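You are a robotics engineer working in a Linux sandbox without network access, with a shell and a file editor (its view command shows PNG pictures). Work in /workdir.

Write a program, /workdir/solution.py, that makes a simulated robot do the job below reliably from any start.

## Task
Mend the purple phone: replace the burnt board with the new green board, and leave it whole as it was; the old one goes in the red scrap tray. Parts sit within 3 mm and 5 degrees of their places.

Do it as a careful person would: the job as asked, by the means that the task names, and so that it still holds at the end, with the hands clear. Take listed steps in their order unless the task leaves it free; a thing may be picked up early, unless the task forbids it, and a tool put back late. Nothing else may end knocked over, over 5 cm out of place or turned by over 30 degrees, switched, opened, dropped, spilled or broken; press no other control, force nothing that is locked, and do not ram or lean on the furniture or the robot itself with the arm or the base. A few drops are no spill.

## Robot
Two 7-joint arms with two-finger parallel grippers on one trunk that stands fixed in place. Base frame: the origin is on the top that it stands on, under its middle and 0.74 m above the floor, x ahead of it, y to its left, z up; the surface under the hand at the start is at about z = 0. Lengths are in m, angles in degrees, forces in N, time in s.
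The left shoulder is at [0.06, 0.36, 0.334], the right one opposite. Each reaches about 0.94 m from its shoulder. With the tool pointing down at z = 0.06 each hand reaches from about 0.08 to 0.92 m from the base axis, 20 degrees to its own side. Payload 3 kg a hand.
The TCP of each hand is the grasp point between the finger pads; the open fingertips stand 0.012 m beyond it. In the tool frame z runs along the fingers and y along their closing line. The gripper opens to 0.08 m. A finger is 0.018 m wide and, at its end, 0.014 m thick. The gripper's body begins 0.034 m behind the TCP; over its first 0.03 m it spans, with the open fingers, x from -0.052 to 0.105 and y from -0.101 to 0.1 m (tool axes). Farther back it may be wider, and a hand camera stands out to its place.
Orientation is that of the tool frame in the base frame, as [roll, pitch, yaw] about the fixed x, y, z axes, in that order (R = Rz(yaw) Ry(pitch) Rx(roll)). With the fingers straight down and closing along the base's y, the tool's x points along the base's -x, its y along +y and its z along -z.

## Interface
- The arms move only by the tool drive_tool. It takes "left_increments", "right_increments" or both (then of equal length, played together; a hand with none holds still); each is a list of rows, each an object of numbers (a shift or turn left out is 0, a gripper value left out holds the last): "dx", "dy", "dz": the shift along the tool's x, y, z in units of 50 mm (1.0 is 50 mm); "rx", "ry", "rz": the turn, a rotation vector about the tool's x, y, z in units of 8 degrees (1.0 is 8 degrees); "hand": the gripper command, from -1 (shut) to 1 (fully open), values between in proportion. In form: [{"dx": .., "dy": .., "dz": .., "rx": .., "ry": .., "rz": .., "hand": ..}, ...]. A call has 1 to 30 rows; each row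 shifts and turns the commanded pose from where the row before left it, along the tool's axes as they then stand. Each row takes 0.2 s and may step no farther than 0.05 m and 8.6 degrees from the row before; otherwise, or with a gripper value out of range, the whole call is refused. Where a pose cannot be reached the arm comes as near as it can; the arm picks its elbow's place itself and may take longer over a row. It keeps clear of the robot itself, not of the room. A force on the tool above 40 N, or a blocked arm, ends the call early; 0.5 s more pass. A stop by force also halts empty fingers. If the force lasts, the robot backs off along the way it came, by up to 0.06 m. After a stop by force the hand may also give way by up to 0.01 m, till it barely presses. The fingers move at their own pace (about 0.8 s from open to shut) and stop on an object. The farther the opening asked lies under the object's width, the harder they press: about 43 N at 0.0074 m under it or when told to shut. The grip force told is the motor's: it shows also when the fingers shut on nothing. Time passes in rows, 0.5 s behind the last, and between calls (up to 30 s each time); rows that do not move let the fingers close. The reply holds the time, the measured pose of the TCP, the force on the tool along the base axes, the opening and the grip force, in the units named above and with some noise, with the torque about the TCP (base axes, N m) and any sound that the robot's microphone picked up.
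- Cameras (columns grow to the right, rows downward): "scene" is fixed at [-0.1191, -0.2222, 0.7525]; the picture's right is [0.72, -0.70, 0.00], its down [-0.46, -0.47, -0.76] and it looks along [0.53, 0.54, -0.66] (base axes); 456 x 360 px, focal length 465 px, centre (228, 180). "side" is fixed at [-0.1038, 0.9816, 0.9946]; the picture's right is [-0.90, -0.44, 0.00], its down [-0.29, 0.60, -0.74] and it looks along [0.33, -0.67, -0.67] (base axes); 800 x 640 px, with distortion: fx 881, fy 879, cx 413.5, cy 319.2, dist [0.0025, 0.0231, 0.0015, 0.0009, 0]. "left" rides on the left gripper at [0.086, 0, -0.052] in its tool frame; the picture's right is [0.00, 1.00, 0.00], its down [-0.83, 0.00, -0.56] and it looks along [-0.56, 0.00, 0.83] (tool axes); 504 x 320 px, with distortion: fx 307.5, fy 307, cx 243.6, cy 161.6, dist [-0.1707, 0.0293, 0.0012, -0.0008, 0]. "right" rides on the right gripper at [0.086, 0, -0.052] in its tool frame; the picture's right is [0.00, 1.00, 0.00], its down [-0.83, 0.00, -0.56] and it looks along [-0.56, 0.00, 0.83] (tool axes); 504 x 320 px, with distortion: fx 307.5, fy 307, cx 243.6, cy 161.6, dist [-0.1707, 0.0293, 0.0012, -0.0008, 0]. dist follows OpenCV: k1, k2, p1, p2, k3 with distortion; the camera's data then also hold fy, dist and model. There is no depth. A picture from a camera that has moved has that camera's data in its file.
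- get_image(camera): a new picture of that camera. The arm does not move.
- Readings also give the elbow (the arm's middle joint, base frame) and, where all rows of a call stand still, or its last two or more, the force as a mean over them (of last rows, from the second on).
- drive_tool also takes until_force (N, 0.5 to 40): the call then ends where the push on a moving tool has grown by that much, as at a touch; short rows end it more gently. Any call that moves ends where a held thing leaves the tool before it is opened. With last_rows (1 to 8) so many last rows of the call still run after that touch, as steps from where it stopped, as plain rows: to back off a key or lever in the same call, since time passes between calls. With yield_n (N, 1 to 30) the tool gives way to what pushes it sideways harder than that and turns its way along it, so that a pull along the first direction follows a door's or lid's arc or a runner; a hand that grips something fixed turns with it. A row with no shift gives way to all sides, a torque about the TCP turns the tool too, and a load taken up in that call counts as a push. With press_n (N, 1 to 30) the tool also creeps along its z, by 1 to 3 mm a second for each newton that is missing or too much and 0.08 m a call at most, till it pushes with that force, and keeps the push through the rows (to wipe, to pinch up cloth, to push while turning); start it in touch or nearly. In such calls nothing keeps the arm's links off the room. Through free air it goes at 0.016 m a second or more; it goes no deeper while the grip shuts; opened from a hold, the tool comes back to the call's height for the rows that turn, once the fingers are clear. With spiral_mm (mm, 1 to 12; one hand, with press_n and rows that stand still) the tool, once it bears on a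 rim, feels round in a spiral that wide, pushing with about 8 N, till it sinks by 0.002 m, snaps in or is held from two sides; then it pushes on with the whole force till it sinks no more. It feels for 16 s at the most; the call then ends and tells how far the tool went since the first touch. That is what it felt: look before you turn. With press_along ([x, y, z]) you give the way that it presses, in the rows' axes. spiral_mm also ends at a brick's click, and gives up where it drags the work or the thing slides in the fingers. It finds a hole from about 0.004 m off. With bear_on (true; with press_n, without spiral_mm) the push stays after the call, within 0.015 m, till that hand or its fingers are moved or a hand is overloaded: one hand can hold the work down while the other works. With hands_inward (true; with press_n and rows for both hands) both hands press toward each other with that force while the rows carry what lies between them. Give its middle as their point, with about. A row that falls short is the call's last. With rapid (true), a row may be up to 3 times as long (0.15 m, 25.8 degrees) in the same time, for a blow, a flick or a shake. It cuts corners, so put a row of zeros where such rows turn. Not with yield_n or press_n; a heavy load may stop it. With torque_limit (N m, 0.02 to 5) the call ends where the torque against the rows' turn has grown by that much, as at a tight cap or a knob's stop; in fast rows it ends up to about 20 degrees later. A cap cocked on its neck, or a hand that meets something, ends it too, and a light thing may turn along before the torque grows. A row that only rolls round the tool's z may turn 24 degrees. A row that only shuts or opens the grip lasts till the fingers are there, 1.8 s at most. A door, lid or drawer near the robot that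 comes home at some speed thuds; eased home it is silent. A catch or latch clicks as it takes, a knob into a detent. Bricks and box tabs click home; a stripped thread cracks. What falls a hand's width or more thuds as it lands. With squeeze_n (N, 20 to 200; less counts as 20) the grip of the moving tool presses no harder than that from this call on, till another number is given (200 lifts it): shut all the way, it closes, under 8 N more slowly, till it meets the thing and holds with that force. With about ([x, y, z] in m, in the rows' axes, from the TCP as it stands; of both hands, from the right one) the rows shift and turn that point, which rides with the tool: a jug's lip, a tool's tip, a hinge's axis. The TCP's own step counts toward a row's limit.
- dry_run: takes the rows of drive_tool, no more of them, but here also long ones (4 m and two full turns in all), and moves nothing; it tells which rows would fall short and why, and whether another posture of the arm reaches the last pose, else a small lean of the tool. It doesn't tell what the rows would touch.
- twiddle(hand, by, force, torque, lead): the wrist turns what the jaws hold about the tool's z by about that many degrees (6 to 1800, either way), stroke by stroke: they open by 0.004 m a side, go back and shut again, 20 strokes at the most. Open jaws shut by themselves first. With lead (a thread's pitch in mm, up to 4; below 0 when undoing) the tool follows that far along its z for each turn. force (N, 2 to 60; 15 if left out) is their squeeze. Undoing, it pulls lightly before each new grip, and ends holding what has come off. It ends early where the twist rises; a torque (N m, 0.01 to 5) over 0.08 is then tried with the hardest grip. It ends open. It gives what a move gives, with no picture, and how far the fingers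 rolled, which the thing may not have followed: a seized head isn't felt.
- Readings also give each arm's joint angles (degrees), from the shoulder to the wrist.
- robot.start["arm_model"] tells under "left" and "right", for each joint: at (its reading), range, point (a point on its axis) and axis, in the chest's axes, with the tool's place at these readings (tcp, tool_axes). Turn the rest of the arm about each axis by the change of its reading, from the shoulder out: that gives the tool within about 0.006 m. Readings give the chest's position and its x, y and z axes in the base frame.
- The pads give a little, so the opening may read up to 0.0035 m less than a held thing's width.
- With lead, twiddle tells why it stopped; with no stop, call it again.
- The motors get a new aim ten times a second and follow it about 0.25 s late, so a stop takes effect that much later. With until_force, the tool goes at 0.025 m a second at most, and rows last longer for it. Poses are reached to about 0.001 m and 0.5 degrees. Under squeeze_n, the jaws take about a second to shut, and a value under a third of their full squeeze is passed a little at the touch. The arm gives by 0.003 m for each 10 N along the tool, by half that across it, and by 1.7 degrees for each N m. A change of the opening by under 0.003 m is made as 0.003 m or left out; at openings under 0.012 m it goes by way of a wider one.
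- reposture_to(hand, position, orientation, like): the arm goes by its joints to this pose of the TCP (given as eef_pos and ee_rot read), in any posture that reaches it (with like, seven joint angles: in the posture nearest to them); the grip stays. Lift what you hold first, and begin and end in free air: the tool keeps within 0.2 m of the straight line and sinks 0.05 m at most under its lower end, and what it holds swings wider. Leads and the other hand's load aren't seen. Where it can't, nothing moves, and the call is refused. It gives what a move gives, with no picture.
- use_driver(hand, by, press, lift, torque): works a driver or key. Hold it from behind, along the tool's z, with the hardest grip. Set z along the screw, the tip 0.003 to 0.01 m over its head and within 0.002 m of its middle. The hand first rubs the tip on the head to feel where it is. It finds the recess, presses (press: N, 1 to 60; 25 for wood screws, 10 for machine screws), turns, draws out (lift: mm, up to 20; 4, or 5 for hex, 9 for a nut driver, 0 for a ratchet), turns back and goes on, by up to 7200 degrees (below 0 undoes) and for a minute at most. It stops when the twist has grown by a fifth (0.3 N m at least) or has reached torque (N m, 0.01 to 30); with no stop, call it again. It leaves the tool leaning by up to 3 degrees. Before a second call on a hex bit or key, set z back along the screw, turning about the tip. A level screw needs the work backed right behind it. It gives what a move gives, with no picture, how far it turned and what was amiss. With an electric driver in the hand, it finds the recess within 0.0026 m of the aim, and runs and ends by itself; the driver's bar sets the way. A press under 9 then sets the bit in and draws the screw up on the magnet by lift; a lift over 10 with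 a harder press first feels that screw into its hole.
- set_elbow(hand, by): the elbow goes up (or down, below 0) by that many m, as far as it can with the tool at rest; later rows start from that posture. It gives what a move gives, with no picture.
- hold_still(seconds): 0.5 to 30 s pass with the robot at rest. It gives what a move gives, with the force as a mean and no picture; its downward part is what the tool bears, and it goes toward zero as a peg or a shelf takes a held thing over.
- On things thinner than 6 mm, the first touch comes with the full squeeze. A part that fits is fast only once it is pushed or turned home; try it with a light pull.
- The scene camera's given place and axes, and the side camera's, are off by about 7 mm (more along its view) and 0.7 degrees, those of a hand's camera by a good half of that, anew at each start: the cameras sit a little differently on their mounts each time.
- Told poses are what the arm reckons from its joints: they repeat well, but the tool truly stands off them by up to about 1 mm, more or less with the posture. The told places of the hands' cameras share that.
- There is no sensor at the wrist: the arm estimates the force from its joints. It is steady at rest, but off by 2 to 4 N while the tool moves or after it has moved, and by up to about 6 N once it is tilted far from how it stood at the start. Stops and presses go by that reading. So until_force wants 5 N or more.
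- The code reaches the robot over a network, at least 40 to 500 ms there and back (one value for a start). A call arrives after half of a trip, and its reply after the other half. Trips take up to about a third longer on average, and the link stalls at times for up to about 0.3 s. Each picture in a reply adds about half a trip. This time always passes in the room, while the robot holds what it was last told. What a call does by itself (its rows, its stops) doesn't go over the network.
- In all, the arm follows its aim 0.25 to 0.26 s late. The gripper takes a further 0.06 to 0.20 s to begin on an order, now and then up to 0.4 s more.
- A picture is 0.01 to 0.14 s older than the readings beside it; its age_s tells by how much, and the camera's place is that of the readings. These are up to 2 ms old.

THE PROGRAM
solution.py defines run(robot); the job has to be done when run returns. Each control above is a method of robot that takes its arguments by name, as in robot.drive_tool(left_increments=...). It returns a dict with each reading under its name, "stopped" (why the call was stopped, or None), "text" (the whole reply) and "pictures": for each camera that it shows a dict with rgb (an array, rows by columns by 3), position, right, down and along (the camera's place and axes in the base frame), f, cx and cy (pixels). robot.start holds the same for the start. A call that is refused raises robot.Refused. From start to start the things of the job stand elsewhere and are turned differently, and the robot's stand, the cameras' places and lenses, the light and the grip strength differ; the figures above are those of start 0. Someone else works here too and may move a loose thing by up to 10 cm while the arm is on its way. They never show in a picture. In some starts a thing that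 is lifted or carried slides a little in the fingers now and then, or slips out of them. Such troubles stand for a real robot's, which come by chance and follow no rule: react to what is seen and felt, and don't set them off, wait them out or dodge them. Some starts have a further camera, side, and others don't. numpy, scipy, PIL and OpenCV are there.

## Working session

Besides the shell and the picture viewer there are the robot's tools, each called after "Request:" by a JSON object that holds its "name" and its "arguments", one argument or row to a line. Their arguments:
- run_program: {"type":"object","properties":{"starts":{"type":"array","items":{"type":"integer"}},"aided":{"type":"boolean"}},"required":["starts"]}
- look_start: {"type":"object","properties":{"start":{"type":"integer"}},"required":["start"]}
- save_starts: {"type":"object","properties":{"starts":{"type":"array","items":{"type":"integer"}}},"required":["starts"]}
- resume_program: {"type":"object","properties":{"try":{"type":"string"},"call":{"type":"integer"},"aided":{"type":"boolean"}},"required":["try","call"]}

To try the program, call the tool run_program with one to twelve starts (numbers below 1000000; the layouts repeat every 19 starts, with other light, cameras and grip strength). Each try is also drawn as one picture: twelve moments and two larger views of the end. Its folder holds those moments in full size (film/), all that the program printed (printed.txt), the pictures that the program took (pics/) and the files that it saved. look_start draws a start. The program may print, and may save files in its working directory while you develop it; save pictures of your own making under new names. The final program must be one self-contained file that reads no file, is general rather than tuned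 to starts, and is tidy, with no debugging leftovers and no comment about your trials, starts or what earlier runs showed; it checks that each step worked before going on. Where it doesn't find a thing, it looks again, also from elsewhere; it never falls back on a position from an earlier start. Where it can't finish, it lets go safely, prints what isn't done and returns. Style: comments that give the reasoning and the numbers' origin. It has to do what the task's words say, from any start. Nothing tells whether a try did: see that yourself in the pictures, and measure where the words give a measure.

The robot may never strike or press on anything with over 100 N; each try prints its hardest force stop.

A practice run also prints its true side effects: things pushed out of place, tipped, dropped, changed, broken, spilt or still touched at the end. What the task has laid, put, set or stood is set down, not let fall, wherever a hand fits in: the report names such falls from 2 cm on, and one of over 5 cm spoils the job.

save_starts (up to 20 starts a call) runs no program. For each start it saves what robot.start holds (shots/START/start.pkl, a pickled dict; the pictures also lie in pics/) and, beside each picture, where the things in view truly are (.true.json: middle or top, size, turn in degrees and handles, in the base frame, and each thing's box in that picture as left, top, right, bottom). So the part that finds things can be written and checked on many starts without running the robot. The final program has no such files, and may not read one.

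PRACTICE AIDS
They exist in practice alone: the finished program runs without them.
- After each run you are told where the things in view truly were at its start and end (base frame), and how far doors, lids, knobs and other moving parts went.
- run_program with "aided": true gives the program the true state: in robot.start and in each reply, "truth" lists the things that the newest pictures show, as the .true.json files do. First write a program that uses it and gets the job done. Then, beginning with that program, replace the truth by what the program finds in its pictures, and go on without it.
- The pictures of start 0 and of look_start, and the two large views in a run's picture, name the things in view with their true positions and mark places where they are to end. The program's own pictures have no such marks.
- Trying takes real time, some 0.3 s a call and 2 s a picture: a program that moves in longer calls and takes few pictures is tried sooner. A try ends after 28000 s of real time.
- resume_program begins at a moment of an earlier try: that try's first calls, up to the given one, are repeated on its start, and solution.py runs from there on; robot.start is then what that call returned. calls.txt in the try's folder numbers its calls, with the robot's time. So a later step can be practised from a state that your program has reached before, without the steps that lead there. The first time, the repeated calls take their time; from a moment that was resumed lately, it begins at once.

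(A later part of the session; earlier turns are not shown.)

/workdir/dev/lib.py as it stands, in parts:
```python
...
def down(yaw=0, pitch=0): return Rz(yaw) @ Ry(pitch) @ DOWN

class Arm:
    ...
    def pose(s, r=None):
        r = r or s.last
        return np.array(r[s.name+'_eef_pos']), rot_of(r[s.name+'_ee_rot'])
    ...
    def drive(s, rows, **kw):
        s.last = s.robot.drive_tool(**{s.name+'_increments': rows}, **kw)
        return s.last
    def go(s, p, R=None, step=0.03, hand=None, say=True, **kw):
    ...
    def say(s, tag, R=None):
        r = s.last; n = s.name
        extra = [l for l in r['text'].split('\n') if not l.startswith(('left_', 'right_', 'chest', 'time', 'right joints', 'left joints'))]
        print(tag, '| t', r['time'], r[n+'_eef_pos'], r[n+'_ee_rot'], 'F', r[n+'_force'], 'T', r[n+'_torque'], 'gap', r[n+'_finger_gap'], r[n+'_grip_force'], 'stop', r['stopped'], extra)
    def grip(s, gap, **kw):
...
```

View /workdir/tmp/c.png

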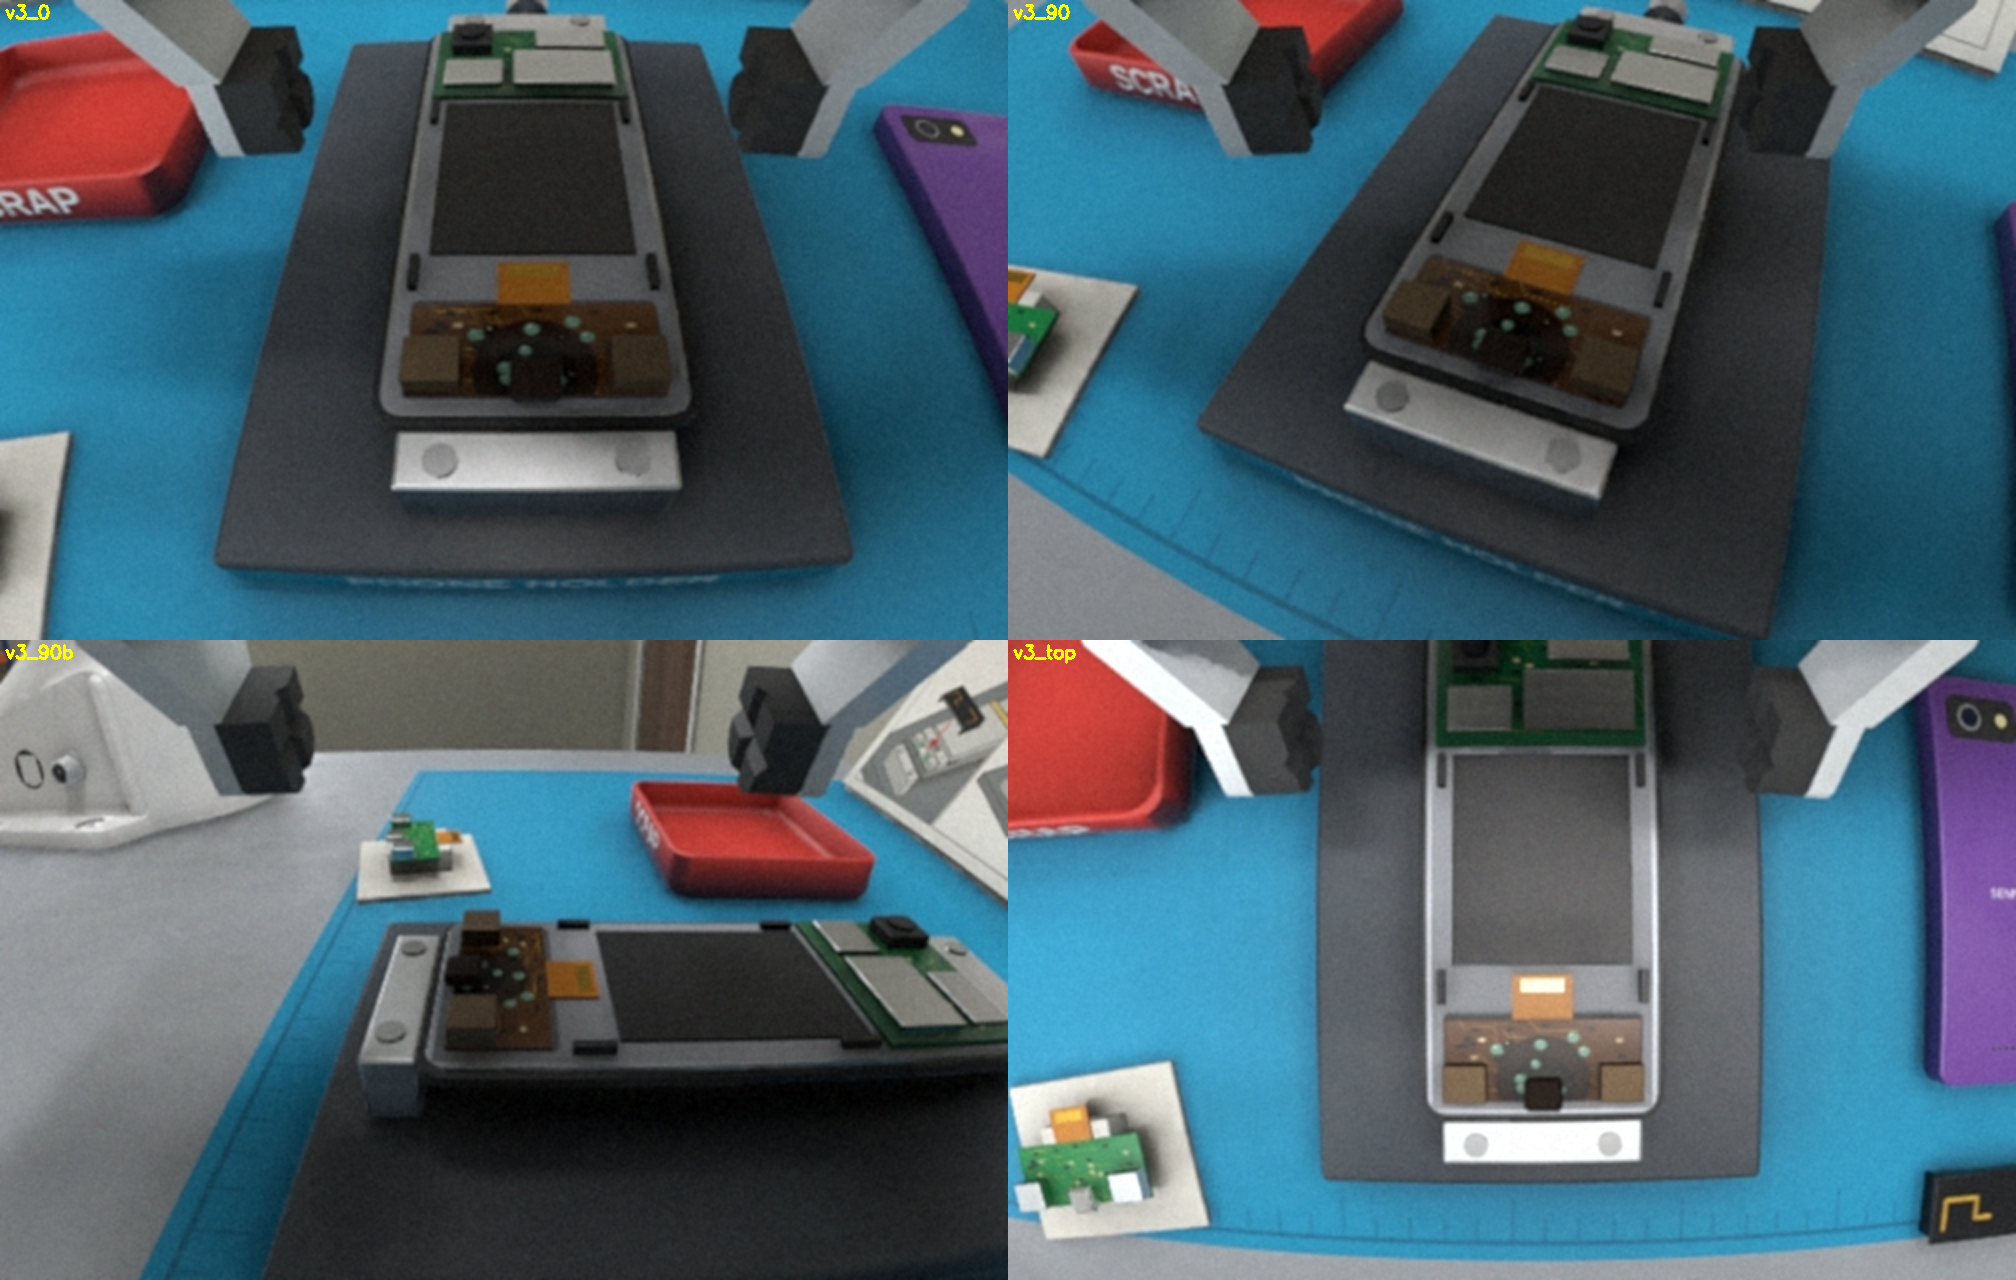

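View /workdir/tmp/e.png

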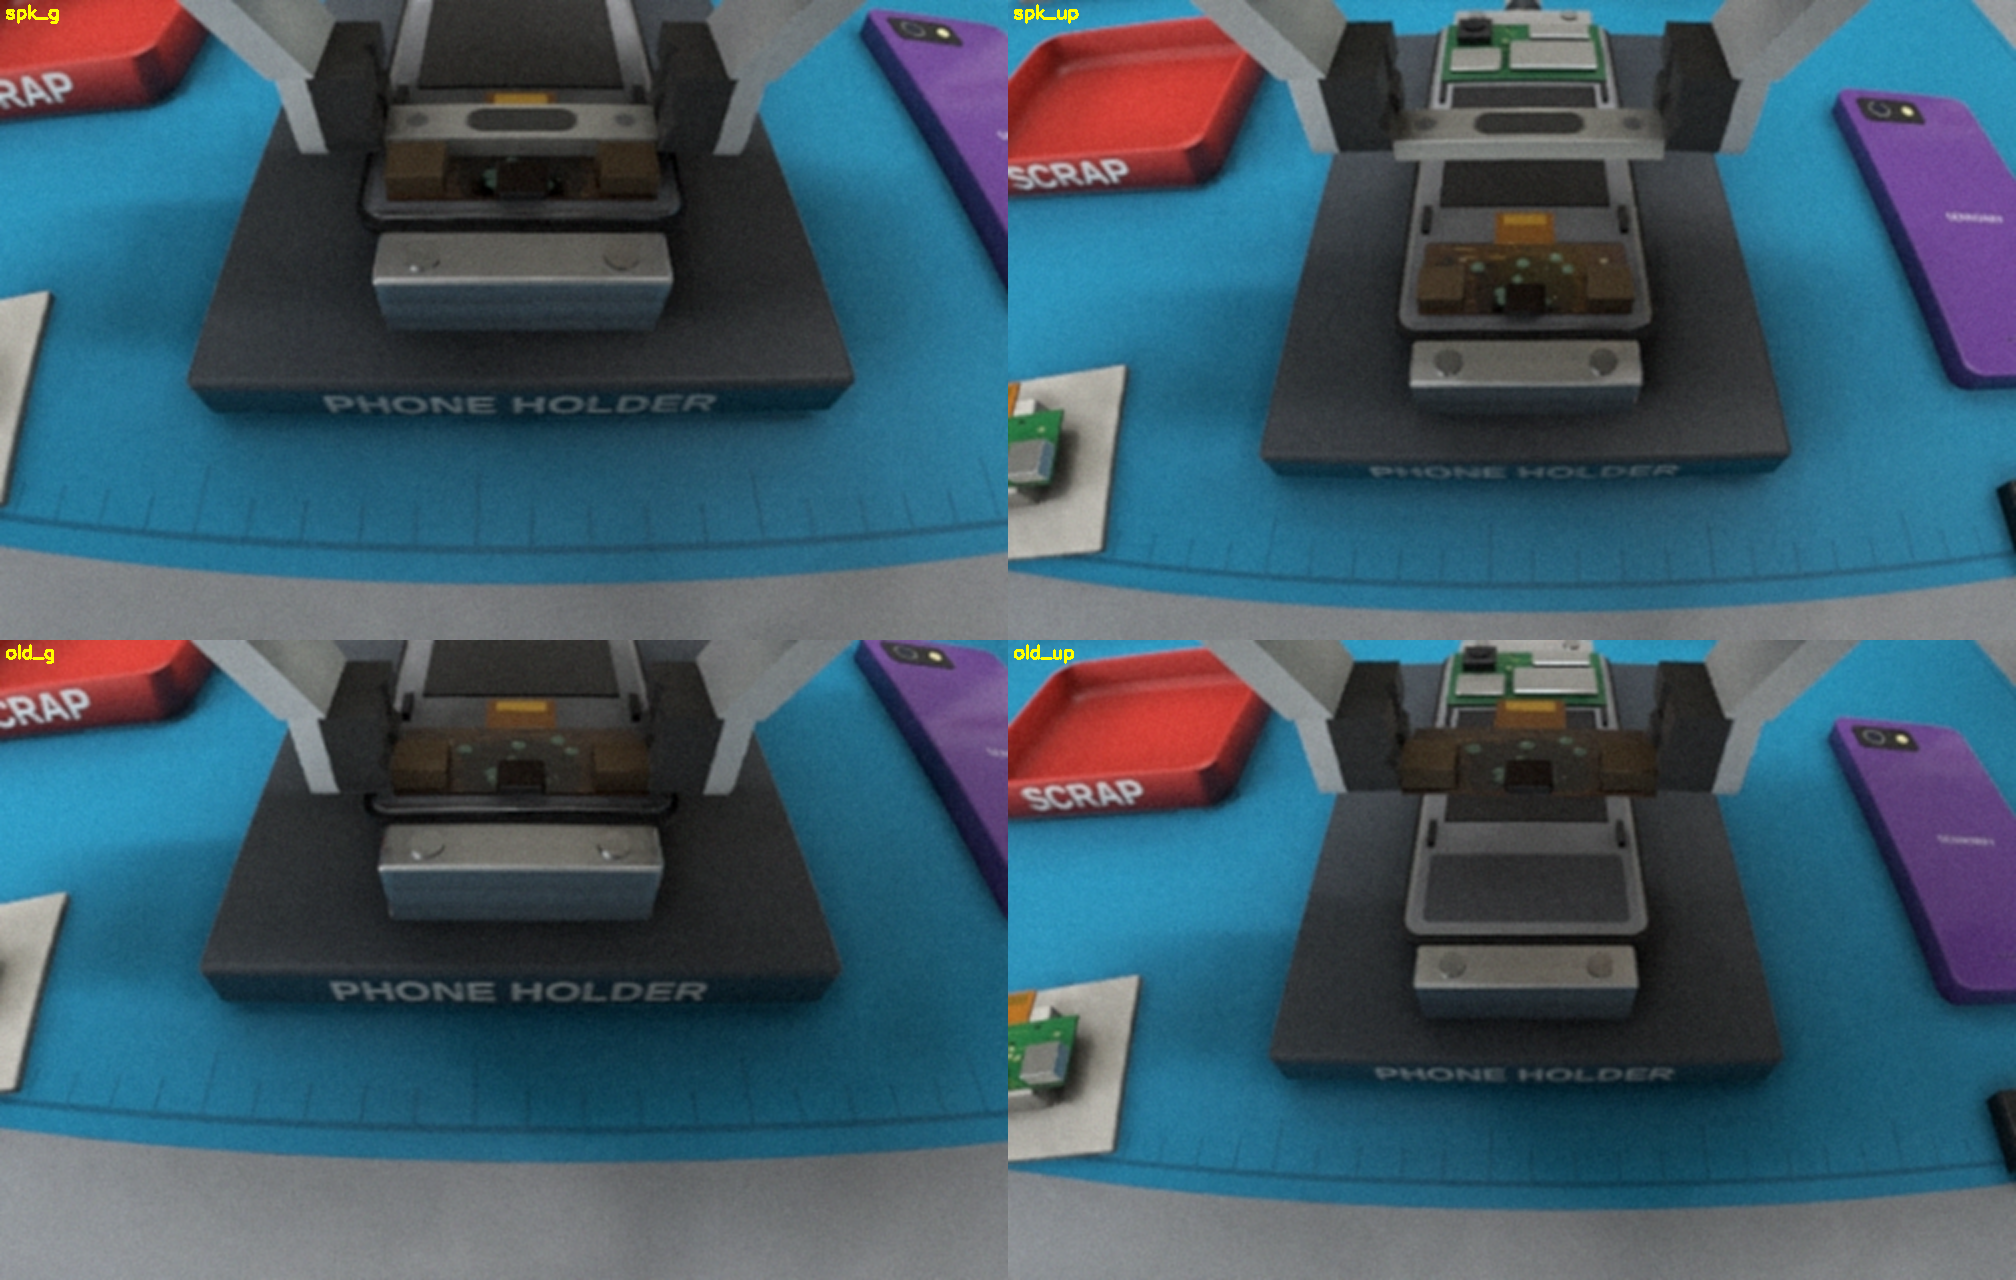

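```bash
cd /workdir; python3 - <<'EOF'
import pickle
r=pickle.load(open('/workdir/runs/005_start0/v3_0.pkl','rb')); print(r.keys(), r['text'])
EOF
sed -i "s/'stop', r\['stopped'\], extra)/'J', r[n+'_joint angles'], extra)/" dev/lib.py
cat > dev/e5.py <<'EOF'
def run(robot):
    A = Arm(robot, 'right')
    A.go([0.325, 0.1, 0.33])
    for k in range(2):
        for p in ([0.275,0.1,0.08],[0.275,0.1,0.055],[0.275,0.1,0.08],[0.3,-0.1,0.08],[0.3,-0.1,0.03],[0.3,-0.1,0.08],[0.24,0.23,0.08],[0.38,0.25,0.08]):
            A.go(p, down())
    r = robot.set_elbow(hand='right', by=0.2); A.last = r; A.say('elbow'); print(r['text'])
    # accuracy: iterate
    rng = np.random.default_rng(0)
    for k in range(5):
        p = np.array([0.28, 0.1, 0.06]) + rng.uniform(-0.01, 0.01, 3)
        for i in range(6):
            A.go(p, down(), say=False)
            q, R = A.pose()
            print(k, i, np.round((q-p)*1000, 1), np.round(Rot.from_matrix(R @ down().T).as_rotvec(degrees=True), 1), A.last['right_force'], A.last['right_joint angles'])
    # open-loop small steps
    for ax in ('dx', 'dy'):
        for sgn in (1, -1):
            for i in range(6):
                A.drive([{ax: sgn*0.0003/0.05}]); A.say(ax+' %d' % sgn)
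EOF
cat dev/lib.py dev/e5.py > solution.py
```

```text
dict_keys(['stopped', 'text', 'taken', 'truth', 'pictures']) taken
```

Request:
{"name": "run_program", "arguments": {
  "starts": [0],
  "aided": true
}}

```text
start 0: the program ran to its end; ended at 89 s after 72 calls; force stops 0; side effects: none; picture: runs/006_start0/film.png
truly, at the start (base frame, m): new green board middle [0.239, 0.234, 0.016], turned -79.0 degrees; purple back cover middle [0.325, 0.1, 0.035], turned -90.0 degrees; scrap top [0.38, 0.255, 0.004], turned -90.0 degrees; leaflet middle [0.582, 0.171, 0.133], turned -93.0 degrees; red scrap tray middle [0.38, 0.255, 0.01], turned -90.0 degrees; clamped phone middle [0.329, 0.1, 0.019], turned -90.0 degrees; port board rest middle [0.237, 0.234, 0.007], turned -79.0 degrees
truly, at the end (base frame, m): new green board middle [0.239, 0.234, 0.016], turned -79.0 degrees; purple back cover middle [0.325, 0.1, 0.035], turned -90.0 degrees; scrap top [0.38, 0.255, 0.004], turned -90.0 degrees; clamped phone middle [0.329, 0.1, 0.019], turned -90.0 degrees; port board rest middle [0.237, 0.234, 0.007], turned -79.0 degrees; red scrap tray middle [0.38, 0.255, 0.01], turned -90.0 degrees; leaflet middle [0.582, 0.171, 0.133], turned -93.0 degrees; green battery cell middle [0.286, -0.305, 0.013], turned -90.0 degrees; green battery cell middle [0.324, -0.305, 0.013], turned -90.0 degrees; green battery cell middle [0.248, -0.305, 0.013], turned -90.0 degrees; white cell rest middle [0.305, -0.305, 0.003], turned -90.0 degrees; green battery cell middle [0.362, -0.305, 0.013], turned -90.0 degrees
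 22.9, 74.1] []
dx -1 | t 74.7 [0.2865, 0.0899, 0.0643] [-180.0, 0.0, 180.0] F [-0.2, 1.1, 0.5] T [-0.12, 0.0, -0.02] gap 0.08 0.0 J [46.0, 23.0, 15.2, 135.5, -15.2, 22.9, 74.1] []
dx -1 | t 75.7 [0.2865, 0.0899, 0.0643] [-180.0, 0.0, -179.9] F [-0.2, 1.1, 0.5] T [-0.13, 0.01, -0.01] gap 0.08 0.1 J [46.0, 23.0, 15.2, 135.5, -15.2, 22.9, 74.1] []
dx -1 | t 76.7 [0.2872, 0.0909, 0.0644] [-180.0, 0.0, 180.0] F [-0.5, 0.4, 0.5] T [-0.04, -0.06, -0.01] gap 0.08 0.1 J [46.0, 23.1, 15.2, 135.3, -15.2, 23.0, 74.1] []
dy 1 | t 77.7 [0.2871, 0.0908, 0.0644] [-180.0, 0.0, -179.9] F [-0.5, 0.4, 0.5] T [-0.05, -0.06, 0.0] gap 0.08 0.0 J [46.0, 23.1, 15.2, 135.3, -15.2, 23.0, 74.1] []
dy 1 | t 78.7 [0.2871, 0.0908, 0.0644] [-180.0, 0.0, -179.9] F [-0.5, 0.4, 0.5] T [-0.05, -0.06, -0.01] gap 0.08 0.1 J [46.0, 23.1, 15.2, 135.3, -15.2, 23.0, 74.1] []
dy 1 | t 79.8 [0.2871, 0.0908, 0.0644] [-180.0, 0.0, -179.9] F [-0.4, 0.4, 0.4] T [-0.05, -0.07, 0.01] gap 0.08 0.0 J [46.0, 23.1, 15.2, 135.3, -15.2, 23.0, 74.1] []
dy 1 | t 80.8 [0.2871, 0.0908, 0.0644] [-180.0, 0.0, 180.0] F [-0.4, 0.3, 0.4] T [-0.05, -0.06, -0.02] gap 0.08 0.0 J [46.0, 23.1, 15.2, 135.3, -15.2, 23.0, 74.1] []
dy 1 | t 81.8 [0.288, 0.0917, 0.0643] [-180.0, 0.0, 180.0] F [-0.5, -0.2, 0.1] T [-0.01, -0.05, 0.04] gap 0.08 0.0 J [46.0, 23.2, 15.2, 135.1, -15.2, 23.1, 74.0] []
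dy 1 | t 82.8 [0.287, 0.0924, 0.0644] [-180.0, 0.0, -179.9] F [0.4, -0.5, 0.3] T [0.11, -0.03, -0.07] gap 0.08 0.2 J [46.1, 23.2, 15.2, 135.1, -15.2, 23.2, 74.2] []
dy -1 | t 83.8 [0.287, 0.0923, 0.0644] [-180.0, 0.0, -179.9] F [0.4, -0.5, 0.3] T [0.13, -0.01, -0.07] gap 0.08 0.0 J [46.1, 23.2, 15.2, 135.1, -15.2, 23.1, 74.2] []
dy -1 | t 84.9 [0.288, 0.0914, 0.0642] [-180.0, 0.0, -179.9] F [0.4, -0.3, 0.3] T [0.07, 0.01, -0.09] gap 0.08 0.0 J [46.0, 23.2, 15.2, 135.1, -15.2, 23.1, 74.0] []
dy -1 | t 85.9 [0.2873, 0.0908, 0.0642] [-180.0, 0.0, 180.0] F [1.0, -0.1, 0.3] T [0.12, 0.12, -0.04] gap 0.08 0.1 J [46.1, 23.1, 15.2, 135.3, -15.2, 23.0, 74.1] []
dy -1 | t 86.9 [0.2873, 0.0908, 0.0642] [-180.0, 0.0, -179.9] F [1.0, -0.1, 0.3] T [0.12, 0.14, -0.03] gap 0.08 0.0 J [46.0, 23.1, 15.2, 135.3, -15.2, 23.0, 74.1] []
dy -1 | t 88.0 [0.2873, 0.0908, 0.0642] [-180.0, 0.0, -179.9] F [1.0, 0.0, 0.3] T [0.12, 0.12, -0.04] gap 0.08 0.1 J [46.0, 23.1, 15.2, 135.3, -15.2, 23.0, 74.1] []
dy -1 | t 89.0 [0.2873, 0.0908, 0.0642] [-180.0, 0.0, 180.0] F [1.0, 0.0, 0.3] T [0.12, 0.13, -0.04] gap 0.08 0.0 J [46.0, 23.1, 15.2, 135.3, -15.2, 23.0, 74.1] []
```

```bash
cd /workdir; d=runs/006_start0; cut -c1-260 $d/printed.txt
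```

```text
go [0.325 0.1   0.33 ] | t 2.5 [0.3243, 0.0997, 0.3298] [179.9, 0.1, 179.9] F [1.1, 0.1, 0.5] T [0.12, 0.13, -0.06] gap 0.08 0.0 J [45.3, -2.9, 14.7, 122.3, 0.7, 60.4, 59.6] []
go [0.275 0.1   0.08 ] | t 5.1 [0.2749, 0.1006, 0.0796] [179.9, 0.0, 179.9] F [1.6, -0.1, -0.3] T [-0.08, 0.19, 0.04] gap 0.08 0.0 J [50.0, 20.8, 13.6, 135.2, -11.5, 24.8, 73.2] []
go [0.275 0.1   0.055] | t 6.2 [0.2747, 0.0996, 0.0554] [180.0, 0.0, 179.9] F [0.7, -0.3, 1.0] T [0.01, -0.01, 0.01] gap 0.08 0.0 J [51.2, 24.4, 12.0, 134.7, -13.3, 21.9, 74.5] []
go [0.275 0.1   0.08 ] | t 7.2 [0.2756, 0.0999, 0.0798] [179.9, 0.0, 180.0] F [0.5, -0.2, -1.5] T [-0.01, 0.12, -0.15] gap 0.08 0.0 J [49.9, 20.7, 13.6, 135.4, -11.4, 24.8, 73.1] []
go [ 0.3  -0.1   0.08] | t 9.4 [0.3008, -0.1003, 0.0803] [-179.8, 0.1, -179.9] F [-0.1, 1.9, 0.1] T [-0.18, 0.21, -0.04] gap 0.08 0.1 J [33.8, 3.7, 12.3, 163.8, -4.4, 12.7, 50.3] []
go [ 0.3  -0.1   0.03] | t 10.6 [0.2997, -0.1006, 0.0305] [-180.0, -0.3, -179.9] F [0.1, 0.0, 0.9] T [-0.11, 0.1, 0.02] gap 0.08 0.0 J [39.2, 15.6, 4.1, 161.3, -15.0, 3.5, 58.0] []
go [ 0.3  -0.1   0.08] | t 12.2 [0.2998, -0.0992, 0.0806] [180.0, 0.2, -179.9] F [1.3, 0.5, -0.4] T [-0.14, 0.16, -0.09] gap 0.08 0.1 J [31.0, 3.7, 15.1, 163.8, -5.2, 12.5, 51.1] []
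go [0.24 0.23 0.08] | t 15.4 [0.2404, 0.2297, 0.0799] [-179.8, 0.1, -179.9] F [0.7, -1.6, 0.2] T [0.23, 0.02, -0.01] gap 0.08 0.1 J [59.3, 34.0, 13.9, 111.7, -13.5, 36.0, 81.8] []
go [0.38 0.25 0.08] | t 17.2 [0.3807, 0.2491, 0.0804] [179.9, -0.4, 179.7] F [0.1, -0.7, 0.6] T [-0.07, -0.04, -0.04] gap 0.08 0.0 J [51.5, 43.9, 12.3, 93.1, -11.6, 44.3, 69.2] []
go [0.275 0.1   0.08 ] | t 19.5 [0.274, 0.0989, 0.0784] [179.7, 0.4, -179.9] F [1.5, 0.9, 0.1] T [-0.01, 0.27, 0.05] gap 0.08 0.2 J [50.2, 20.8, 13.3, 135.8, -12.2, 24.0, 73.7] []
go [0.275 0.1   0.055] | t 20.5 [0.2751, 0.1009, 0.0554] [-179.8, -0.1, -179.9] F [1.1, -1.0, 1.4] T [0.0, 0.1, 0.08] gap 0.08 0.1 J [51.0, 24.6, 12.2, 134.2, -13.4, 22.5, 74.4] []
go [0.275 0.1   0.08 ] | t 21.6 [0.2755, 0.0999, 0.0799] [-179.9, 0.0, -179.9] F [0.7, -0.6, -0.5] T [-0.01, 0.03, -0.01] gap 0.08 0.2 J [49.8, 20.8, 13.7, 135.2, -11.6, 25.1, 73.0] []
go [ 0.3  -0.1   0.08] | t 23.8 [0.2996, -0.1, 0.0798] [179.9, 0.0, 179.8] F [0.4, 1.4, 0.6] T [-0.21, 0.24, -0.07] gap 0.08 0.1 J [33.7, 3.7, 12.6, 164.0, -3.7, 12.3, 50.1] []
go [ 0.3  -0.1   0.03] | t 25.0 [0.3, -0.0995, 0.0294] [-179.9, 0.0, 179.7] F [0.7, -0.5, 1.4] T [-0.07, -0.05, 0.05] gap 0.08 0.0 J [40.3, 15.8, 3.1, 161.0, -16.1, 3.4, 59.5] []
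go [ 0.3  -0.1   0.08] | t 26.1 [0.2997, -0.1005, 0.0802] [-180.0, 0.0, -179.8] F [0.7, 0.3, -0.7] T [0.0, 0.15, -0.19] gap 0.08 0.0 J [31.1, 3.6, 15.0, 164.0, -4.6, 12.5, 50.4] []
go [0.24 0.23 0.08] | t 29.4 [0.2395, 0.23, 0.081] [-179.7, 0.0, -179.8] F [-0.2, -1.6, -1.1] T [0.11, -0.12, 0.03] gap 0.08 0.1 J [57.8, 34.1, 15.6, 111.6, -14.8, 36.5, 82.6] []
go [0.38 0.25 0.08] | t 31.2 [0.38, 0.2493, 0.0804] [179.7, -0.2, 179.9] F [-0.5, -1.5, 0.0] T [0.09, -0.01, -0.08] gap 0.08 0.1 J [49.2, 44.2, 15.1, 93.3, -14.6, 44.2, 70.7] []
elbow | t 32.3 [0.38, 0.2492, 0.0805] [179.6, -0.1, 179.9] F [-0.3, -1.2, 0.1] T [0.04, 0.03, -0.06] gap 0.08 0.1 J [49.3, 44.1, 15.0, 93.5, -14.6, 44.0, 70.9] ['right hand out of reach, approached as far as the arm can: row 1']
time: 32.3
left_eef_pos: [0.4363, 0.4177, 0.3303]
left_ee_rot: [180.0, 0.0, 180.0]
left_force: [0.0, 0.5, -0.4]
left_torque: [-0.02, -0.1, -0.01]
left_finger_gap: 0.08
left_grip_force: 0.1
left_joint angles: [-8.8, -29.5, 0.0, 148.2, 0.0, 61.3, -8.7]
left_elbow: [-0.0232, 0.3468, 0.6501]
right_eef_pos: [0.38, 0.2492, 0.0805]
right_ee_rot: [179.6, -0.1, 179.9]
right_force: [-0.3, -1.2, 0.1]
right_torque: [0.04, 0.03, -0.06]
right_finger_gap: 0.08
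right_grip_force: 0.1
right_joint angles: [49.3, 44.1, 15.0, 93.5, -14.6, 44.0, 70.9]
right_elbow: [0.225, -0.1361, 0.506]
right hand out of reach, approached as far as the arm can: row 1
chest position: [-0.0001, 0.0001, 0.334]
chest axes: [[1.0, 0.0, 0.0], [0.0, 1.0, 0.0], [0.0, 0.0, 1.0]]
0 0 [-0.5  0.3  0.1] [ 0.1 -0.2 -0.2] [0.5, 0.2, 0.0] [47.7, 25.4, 14.1, 134.5, -16.9, 21.5, 76.4]
0 1 [ 0.8  0.1 -0.1] [-0.4  0.2  0.4] [0.1, -0.3, -0.2] [47.1, 25.5, 14.6, 134.0, -16.5, 22.5, 75.3]
0 2 [-0.2  0.2 -0.3] [-0.1 -0.1 -0.2] [0.1, -0.6, -0.3] [47.6, 25.5, 14.1, 134.3, -16.8, 21.7, 76.3]
0 3 [-0.   0.1 -0.3] [ 0.3  0.3 -0.2] [-0.3, -1.4, -0.2] [47.0, 25.5, 14.6, 134.5, -16.3, 21.4, 75.6]
0 4 [-0.1  0.   0.5] [-0.1 -0.1  0.3] [0.2, -0.7, -0.1] [47.4, 25.3, 14.3, 134.4, -16.8, 21.9, 75.8]
0 5 [-0.2  0.3 -0.7] [-0.1 -0.1 -0.2] [0.2, -0.4, 0.2] [47.6, 25.5, 14.1, 134.3, -16.8, 21.7, 76.3]
1 0 [-0.4 -1.3  0.3] [ 0.3  0.2 -0.2] [0.8, -0.6, -0.4] [47.7, 23.1, 16.1, 134.5, -14.8, 23.7, 76.3]
1 1 [ 0.5  0.4 -0.4] [ 0.  -0.2  0.3] [0.3, -1.6, 0.0] [48.2, 23.3, 15.7, 134.0, -15.5, 24.2, 76.5]
1 2 [ 0.3  0.3 -0.2] [-0.  -0.2 -0.2] [0.5, -1.6, 0.3] [48.3, 23.3, 15.6, 134.0, -15.4, 24.2, 76.9]
1 3 [-0.4 -0.4  0.9] [-0.   0.3  0.2] [0.8, -1.2, 0.0] [47.6, 23.1, 16.3, 134.2, -14.7, 24.4, 75.9]
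1 4 [ 0.4  0.4 -0.1] [-0.   0.3  0.2] [0.6, -1.3, 0.7] [47.7, 23.4, 16.1, 133.9, -14.8, 24.4, 76.0]
1 5 [-0.1  0.3 -0.2] [-0.  -0.4 -0.3] [0.8, -1.2, 0.7] [48.7, 23.2, 15.2, 134.2, -15.8, 24.0, 77.5]
2 0 [-0.5 -0.2 -0.1] [-0.   0.1  0.1] [-0.1, 0.3, -0.3] [47.4, 24.7, 15.2, 133.2, -15.6, 23.6, 75.4]
2 1 [-0.3 -0.5 -0.1] [-0.  -0.   0.1] [-0.4, 0.2, -0.3] [47.5, 24.7, 15.0, 133.3, -15.7, 23.6, 75.6]
2 2 [ 0.5  0.1 -0.2] [-0. -0.  0.] [-0.6, -0.1, -0.5] [47.5, 24.8, 15.0, 133.1, -15.7, 23.7, 75.5]
2 3 [ 0.5  0.2 -0.1] [-0.  -0.   0.1] [-0.6, -0.1, -0.5] [47.5, 24.8, 15.0, 133.1, -15.7, 23.6, 75.5]
2 4 [-0.2 -0.3  1. ] [-0. -0.  0.] [0.3, 0.2, -1.3] [47.4, 24.5, 15.1, 133.3, -15.6, 23.7, 75.5]
2 5 [-0.7  0.  -0.9] [-0.  -0.   0.1] [0.8, -0.2, -0.4] [47.6, 24.8, 15.0, 133.2, -15.8, 23.5, 75.7]
3 0 [ 0.1  0.1 -0.2] [ 0.  -0.  -0.4] [0.0, 0.3, 1.1] [47.7, 26.8, 14.1, 131.9, -16.3, 22.9, 75.9]
3 1 [ 0.2 -0.1  0. ] [-0.  -0.   0.1] [0.1, 0.1, 1.1] [47.7, 26.7, 14.2, 131.9, -16.4, 22.9, 75.5]
3 2 [ 0.2 -0.1 -0.1] [-0.  -0.   0.1] [0.0, 0.1, 1.1] [47.7, 26.7, 14.2, 131.9, -16.4, 22.9, 75.5]
3 3 [ 0.2 -0.1 -0.1] [-0.  -0.   0.1] [0.1, 0.0, 1.1] [47.7, 26.7, 14.2, 131.9, -16.4, 22.9, 75.5]
3 4 [-0.4  0.8  1.2] [-0.  -0.   0.1] [0.1, 0.0, 0.5] [47.7, 26.6, 14.2, 131.9, -16.4, 23.0, 75.6]
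3 5 [ 0.1 -0.3 -0.1] [-0.   0.  -0.5] [0.4, 0.8, 0.9] [47.8, 26.7, 14.0, 131.9, -16.3, 22.8, 75.9]
4 0 [0.1 0.  0.3] [ 0.1 -0.1  0. ] [0.3, 1.3, -0.5] [46.0, 23.0, 15.2, 135.5, -15.2, 22.9, 74.1]
4 1 [-0.1  0.1  0. ] [-0.  -0.   0.1] [0.1, 1.1, -0.6] [46.0, 23.1, 15.2, 135.3, -15.2, 23.0, 74.1]
4 2 [-0.   0.1  0. ] [-0.  -0.   0.1] [0.1, 1.2, -0.6] [46.0, 23.1, 15.2, 135.3, -15.2, 23.0, 74.1]
4 3 [-0.   0.1  0. ] [-0.  -0.   0.1] [0.1, 1.1, -0.6] [46.0, 23.1, 15.2, 135.3, -15.2, 23.0, 74.1]
4 4 [-0.1  0.1  0. ] [-0.  -0.   0.1] [0.1, 1.1, -0.6] [46.0, 23.1, 15.2, 135.3, -15.2, 23.0, 74.1]
4 5 [-0.   0.1  0. ] [-0.  -0.   0.1] [0.1, 1.1, -0.5] [46.0, 23.1, 15.2, 135.3, -15.2, 23.0, 74.1]
dx 1 | t 65.5 [0.2871, 0.0908, 0.0646] [-180.0, 0.0, -179.9] F [0.0, 1.1, -0.5] T [-0.12, 0.04, -0.19] gap 0.08 0.0 J [46.0, 23.1, 15.2, 135.3, -15.2, 23.0, 74.1] []
dx 1 | t 66.5 [0.287, 0.0908, 0.0646] [-180.0, 0.0, -179.9] F [0.1, 1.0, -0.6] T [-0.11, 0.04, -0.19] gap 0.08 0.1 J [46.0, 23.1, 15.2, 135.3, -15.2, 23.0, 74.1] []
dx 1 | t 67.5 [0.2864, 0.0902, 0.0646] [-180.0, 0.0, -179.9] F [0.1, 1.5, -0.1] T [-0.17, 0.13, -0.11] gap 0.08 0.1 J [46.0, 22.9, 15.2, 135.5, -15.2, 22.9, 74.1] []
dx 1 | t 68.5 [0.2865, 0.0902, 0.0646] [-180.0, 0.0, 180.0] F [0.1, 1.5, -0.1] T [-0.18, 0.13, -0.11] gap 0.08 0.1 J [46.0, 23.0, 15.2, 135.5, -15.2, 23.0, 74.1] []
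dx 1 | t 69.5 [0.2865, 0.0902, 0.0646] [-180.0, 0.0, -179.9] F [0.1, 1.5, 0.0] T [-0.17, 0.12, -0.11] gap 0.08 0.0 J [46.0, 23.0, 15.2, 135.5, -15.2, 23.0, 74.1] []
dx 1 | t 70.6 [0.2857, 0.0908, 0.0645] [-180.0, 0.0, -179.9] F [0.5, 0.9, 0.4] T [0.0, 0.14, -0.02] gap 0.08 0.1 J [46.2, 23.0, 15.2, 135.5, -15.2, 23.0, 74.3] []
dx -1 | t 71.6 [0.2857, 0.0907, 0.0644] [-180.0, 0.0, 180.0] F [0.5, 0.9, 0.4] T [0.01, 0.13, -0.01] gap 0.08 0.0 J [46.1, 23.0, 15.2, 135.5, -15.2, 23.0, 74.2] []
dx -1 | t 72.6 [0.2866, 0.0898, 0.0643] [-180.0, 0.0, -179.9] F [-0.1, 1.0, 0.5] T [-0.12, 0.0, 0.02] gap 0.08 0.1 J [46.0, 23.0, 15.2, 135.5, -15.2, 22.9, 74.1] []
dx -1 | t 73.6 [0.2865, 0.0899, 0.0643] [-180.0, 0.0, 180.0] F [-0.2, 1.1, 0.5] T [-0.13, -0.01, 0.01] gap 0.08 0.0 J [46.0, 23.0, 15.2, 135.5, -15.2, 22.9, 74.1] []
dx -1 | t 74.7 [0.2865, 0.0899, 0.0643] [-180.0, 0.0, 180.0] F [-0.2, 1.1, 0.5] T [-0.12, 0.0, -0.02] gap 0.08 0.0 J [46.0, 23.0, 15.2, 135.5, -15.2, 22.9, 74.1] []
dx -1 | t 75.7 [0.2865, 0.0899, 0.0643] [-180.0, 0.0, -179.9] F [-0.2, 1.1, 0.5] T [-0.13, 0.01, -0.01] gap 0.08 0.1 J [46.0, 23.0, 15.2, 135.5, -15.2, 22.9, 74.1] []
dx -1 | t 76.7 [0.2872, 0.0909, 0.0644] [-180.0, 0.0, 180.0] F [-0.5, 0.4, 0.5] T [-0.04, -0.06, -0.01] gap 0.08 0.1 J [46.0, 23.1, 15.2, 135.3, -15.2, 23.0, 74.1] []
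dy 1 | t 77.7 [0.2871, 0.0908, 0.0644] [-180.0, 0.0, -179.9] F [-0.5, 0.4, 0.5] T [-0.05, -0.06, 0.0] gap 0.08 0.0 J [46.0, 23.1, 15.2, 135.3, -15.2, 23.0, 74.1] []
dy 1 | t 78.7 [0.2871, 0.0908, 0.0644] [-180.0, 0.0, -179.9] F [-0.5, 0.4, 0.5] T [-0.05, -0.06, -0.01] gap 0.08 0.1 J [46.0, 23.1, 15.2, 135.3, -15.2, 23.0, 74.1] []
dy 1 | t 79.8 [0.2871, 0.0908, 0.0644] [-180.0, 0.0, -179.9] F [-0.4, 0.4, 0.4] T [-0.05, -0.07, 0.01] gap 0.08 0.0 J [46.0, 23.1, 15.2, 135.3, -15.2, 23.0, 74.1] []
dy 1 | t 80.8 [0.2871, 0.0908, 0.0644] [-180.0, 0.0, 180.0] F [-0.4, 0.3, 0.4] T [-0.05, -0.06, -0.02] gap 0.08 0.0 J [46.0, 23.1, 15.2, 135.3, -15.2, 23.0, 74.1] []
dy 1 | t 81.8 [0.288, 0.0917, 0.0643] [-180.0, 0.0, 180.0] F [-0.5, -0.2, 0.1] T [-0.01, -0.05, 0.04] gap 0.08 0.0 J [46.0, 23.2, 15.2, 135.1, -15.2, 23.1, 74.0] []
dy 1 | t 82.8 [0.287, 0.0924, 0.0644] [-180.0, 0.0, -179.9] F [0.4, -0.5, 0.3] T [0.11, -0.03, -0.07] gap 0.08 0.2 J [46.1, 23.2, 15.2, 135.1, -15.2, 23.2, 74.2] []
dy -1 | t 83.8 [0.287, 0.0923, 0.0644] [-180.0, 0.0, -179.9] F [0.4, -0.5, 0.3] T [0.13, -0.01, -0.07] gap 0.08 0.0 J [46.1, 23.2, 15.2, 135.1, -15.2, 23.1, 74.2] []
dy -1 | t 84.9 [0.288, 0.0914, 0.0642] [-180.0, 0.0, -179.9] F [0.4, -0.3, 0.3] T [0.07, 0.01, -0.09] gap 0.08 0.0 J [46.0, 23.2, 15.2, 135.1, -15.2, 23.1, 74.0] []
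dy -1 | t 85.9 [0.2873, 0.0908, 0.0642] [-180.0, 0.0, 180.0] F [1.0, -0.1, 0.3] T [0.12, 0.12, -0.04] gap 0.08 0.1 J [46.1, 23.1, 15.2, 135.3, -15.2, 23.0, 74.1] []
dy -1 | t 86.9 [0.2873, 0.0908, 0.0642] [-180.0, 0.0, -179.9] F [1.0, -0.1, 0.3] T [0.12, 0.14, -0.03] gap 0.08 0.0 J [46.0, 23.1, 15.2, 135.3, -15.2, 23.0, 74.1] []
dy -1 | t 88.0 [0.2873, 0.0908, 0.0642] [-180.0, 0.0, -179.9] F [1.0, 0.0, 0.3] T [0.12, 0.12, -0.04] gap 0.08 0.1 J [46.0, 23.1, 15.2, 135.3, -15.2, 23.0, 74.1] []
dy -1 | t 89.0 [0.2873, 0.0908, 0.0642] [-180.0, 0.0, 180.0] F [1.0, 0.0, 0.3] T [0.12, 0.13, -0.04] gap 0.08 0.0 J [46.0, 23.1, 15.2, 135.3, -15.2, 23.0, 74.1] []
```

```bash
cd /workdir; cat > dev/lib.py <<'EOF'
import numpy as np, cv2, pickle, json
from scipy.spatial.transform import Rotation as Rot

def rot_of(rpy): return Rot.from_euler('xyz', rpy, degrees=True).as_matrix()
def Rz(a): return Rot.from_euler('z', a, degrees=True).as_matrix()
def Ry(a): return Rot.from_euler('y', a, degrees=True).as_matrix()
def Rx(a): return Rot.from_euler('x', a, degrees=True).as_matrix()
DOWN = np.diag([-1., 1., -1.])
CAM_T = np.array([0.086, 0, -0.052])
def down(yaw=0, pitch=0): return Rz(yaw) @ Ry(pitch) @ DOWN

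class Arm:
    def __init__(s, robot, name):
        s.robot, s.name = robot, name
        s.last = robot.start
        if 'time' not in s.last: s.last = robot.hold_still(seconds=0.5)
        s.p, s.R = s.pose()
    def pose(s, r=None):
        r = r or s.last
        return np.array(r[s.name+'_eef_pos']), rot_of(r[s.name+'_ee_rot'])
    def rows(s, p0, R0, p1, R1, step=0.03, turn=7., n=None):
        rv = Rot.from_matrix(R0.T @ R1).as_rotvec(degrees=True)
        n = n or max(1, int(np.ceil(max(np.linalg.norm(p1-p0)/step, np.linalg.norm(rv)/turn))))
        out = []
        R = R0
        for i in range(n):
            d = R.T @ (p1-p0)/n/0.05
            r = rv/n/8
            out.append(dict(dx=d[0], dy=d[1], dz=d[2], rx=r[0], ry=r[1], rz=r[2]))
            R = R @ Rot.from_rotvec(rv/n, degrees=True).as_matrix()
        return [{k: float(v) for k, v in o.items()} for o in out]
    def drive(s, rows, **kw):
        s.last = s.robot.drive_tool(**{s.name+'_increments': rows}, **kw)
        if 'out of reach' in s.last['text']:
            s.say('REACH'); raise RuntimeError('reach')
        return s.last
    def go(s, p, R=None, step=0.03, hand=None, say=False, blend=0.3, **kw):
        R = s.R if R is None else R
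        p = np.array(p, float)
        rows = s.rows(s.p, s.R, p, R, step)
        if hand is not None: rows[0]['hand'] = hand
        for i in range(0, len(rows), 30):
            r = s.drive(rows[i:i+30], **kw)
        q, Q = s.pose()
        if r['stopped']:
            u = (p - s.p)/np.linalg.norm(p - s.p)
            s.p = s.p + u*((q - s.p) @ u); s.R = R
        else:
            s.p = p + blend*(q-p)
            s.R = Rot.from_rotvec(blend*Rot.from_matrix(Q @ R.T).as_rotvec()).as_matrix() @ R
        if say: s.say('go %s' % np.round(p, 4), R)
        return r
    def say(s, tag, R=None):
        r = s.last; n = s.name
        extra = [l[:150] for l in r['text'].split('\n') if not l.startswith(('left_', 'right_', 'chest', 'time', 'right joints', 'left joints'))]
        print(tag, '| t', r['time'], r[n+'_eef_pos'], r[n+'_ee_rot'], 'F', r[n+'_force'], 'T', r[n+'_torque'], 'gap', r[n+'_finger_gap'], r[n+'_grip_force'], extra)
    def grip(s, gap, **kw):
        r = s.drive([{'hand': float(np.clip(gap/0.04-1, -1, 1))}], **kw)
        s.say('grip %.4f' % gap)
        return r
    def pic(s, tag, cam=None):
        cam = cam or s.name
        r = s.robot.get_image(camera=cam)
        p = r['pictures'][cam]
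        cv2.imwrite('%s.png' % tag, p['rgb'][:, :, ::-1])
        r['reading'] = {k: v for k, v in s.last.items() if k not in ('pictures', 'truth')}
        pickle.dump(r, open('%s.pkl' % tag, 'wb'))
        return r
    def look(s, target, dist, yaw=0, pitch=0, **kw):
        R = down(yaw, pitch)
        along = R @ np.array([-0.5625, 0, 0.8268])
        return s.go(np.array(target) - dist*along - R @ CAM_T, R, **kw)
def truth(r, only=None):
    for t in r.get('truth', []):
        if t['name'] in ('leaflet', 'scrap', 'green battery cell', 'white cell rest'): continue
        if only and not any(o in t['name'] for o in only): continue
        print('    T', t['name'], t.get('centre'), t['size'], t['yaw'], t.get('tilt'), t.get('foot_top_z'))
def tr(r, name):
    for t in r['truth']:
        if name in t['name']: return t
def fine(A, p, R=None, n=5, tol=0.00035):
    p = np.array(p)
    A.go(p, R, step=0.01)
    for i in range(n):
        if np.abs(A.pose()[0]-p).max() < tol: break
        A.go(p, R, step=0.01, blend=0.6)
    A.say('fine %s' % np.round(p, 4))
def take(A, x, y, z, w, tag, sq=30, yaw=0, n=12):
    R = down(yaw)
    A.go([x, y, 0.07], R, hand=(w+0.014)/0.04-1)
    A.pic(tag+'_pre')
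    fine(A, [x, y, z], R)
    A.pic(tag+'_open')
    A.grip(0.02, squeeze_n=sq)
    A.pic(tag+'_g')
    for i in range(n):
        r = A.go(A.p + [0, 0, 0.001], blend=0); A.say('lift')
        if 'pop' in r['text'] or A.pose()[0][2] > z + 0.004: break
    A.go([x, y, 0.07], step=0.01)
    A.pic(tag+'_up')
def put(A, x, y, w, tag):
    A.go([x, y, 0.07])
    A.pic(tag+'_carry')
    A.go([x, y, 0.025])
    A.go([x, y, 0.005], until_force=6, step=0.002, say=True)
    A.grip(w+0.012)
    A.go([x, y, 0.07])
    return A.pic(tag+'_put')
EOF
cat > dev/e6.py <<'EOF'
def views(A, tag):
    A.go(A.p, hand=1)
    A.look([0.31, 0.1, 0.035], 0.13, 0, 25); r = A.pic(tag+'_top'); truth(r)
    A.look([0.29, 0.1, 0.035], 0.10, 0, 0); A.pic(tag+'_0')
    A.look([0.30, 0.1, 0.035], 0.11, 35, 0); A.pic(tag+'_p35')
    A.look([0.30, 0.1, 0.035], 0.11, -35, 0); A.pic(tag+'_m35')
    return r
def run(robot):
    A = Arm(robot, 'right')
    A.go([0.325, 0.1, 0.33])
    r = views(A, 'v0')
    take(A, 0.325, 0.1, 0.043, 0.058, 'cov')
    put(A, 0.36, -0.02, 0.058, 'cov')
    r = views(A, 'v1'); x, y, _ = tr(r, 'aerial')['centre']
    take(A, x, y, 0.044, 0.053, 'aer')
    put(A, 0.26, -0.02, 0.053, 'aer')
    r = views(A, 'v2'); x, y, _ = tr(r, 'silver batt')['centre']
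    take(A, x, y, 0.045, 0.044, 'bat')
    put(A, 0.39, -0.11, 0.044, 'bat')
    r = views(A, 'v3'); x, y, _ = tr(r, 'speaker')['centre']
    take(A, x+0.002, y, 0.0455, 0.048, 'spk', sq=20)
    put(A, 0.32, -0.11, 0.048, 'spk')
    r = views(A, 'v4'); x, y, _ = tr(r, 'burnt')['centre']
    take(A, x-0.007, y, 0.044, 0.046, 'old')
    put(A, 0.375, 0.255, 0.046, 'old')
    r = views(A, 'v5')
    a = np.radians(11)
    take(A, 0.239-0.007*np.cos(a), 0.234-0.007*np.sin(a), 0.026, 0.046, 'new', yaw=11, n=2)
    A.go([x-0.007, y, 0.07], down())
    fine(A, [x-0.007, y, 0.05], down())
    truth(A.pic('new_over'))
    A.drive([{}])
EOF
cat dev/lib.py dev/e6.py > solution.py
```

```text
(no output)
```

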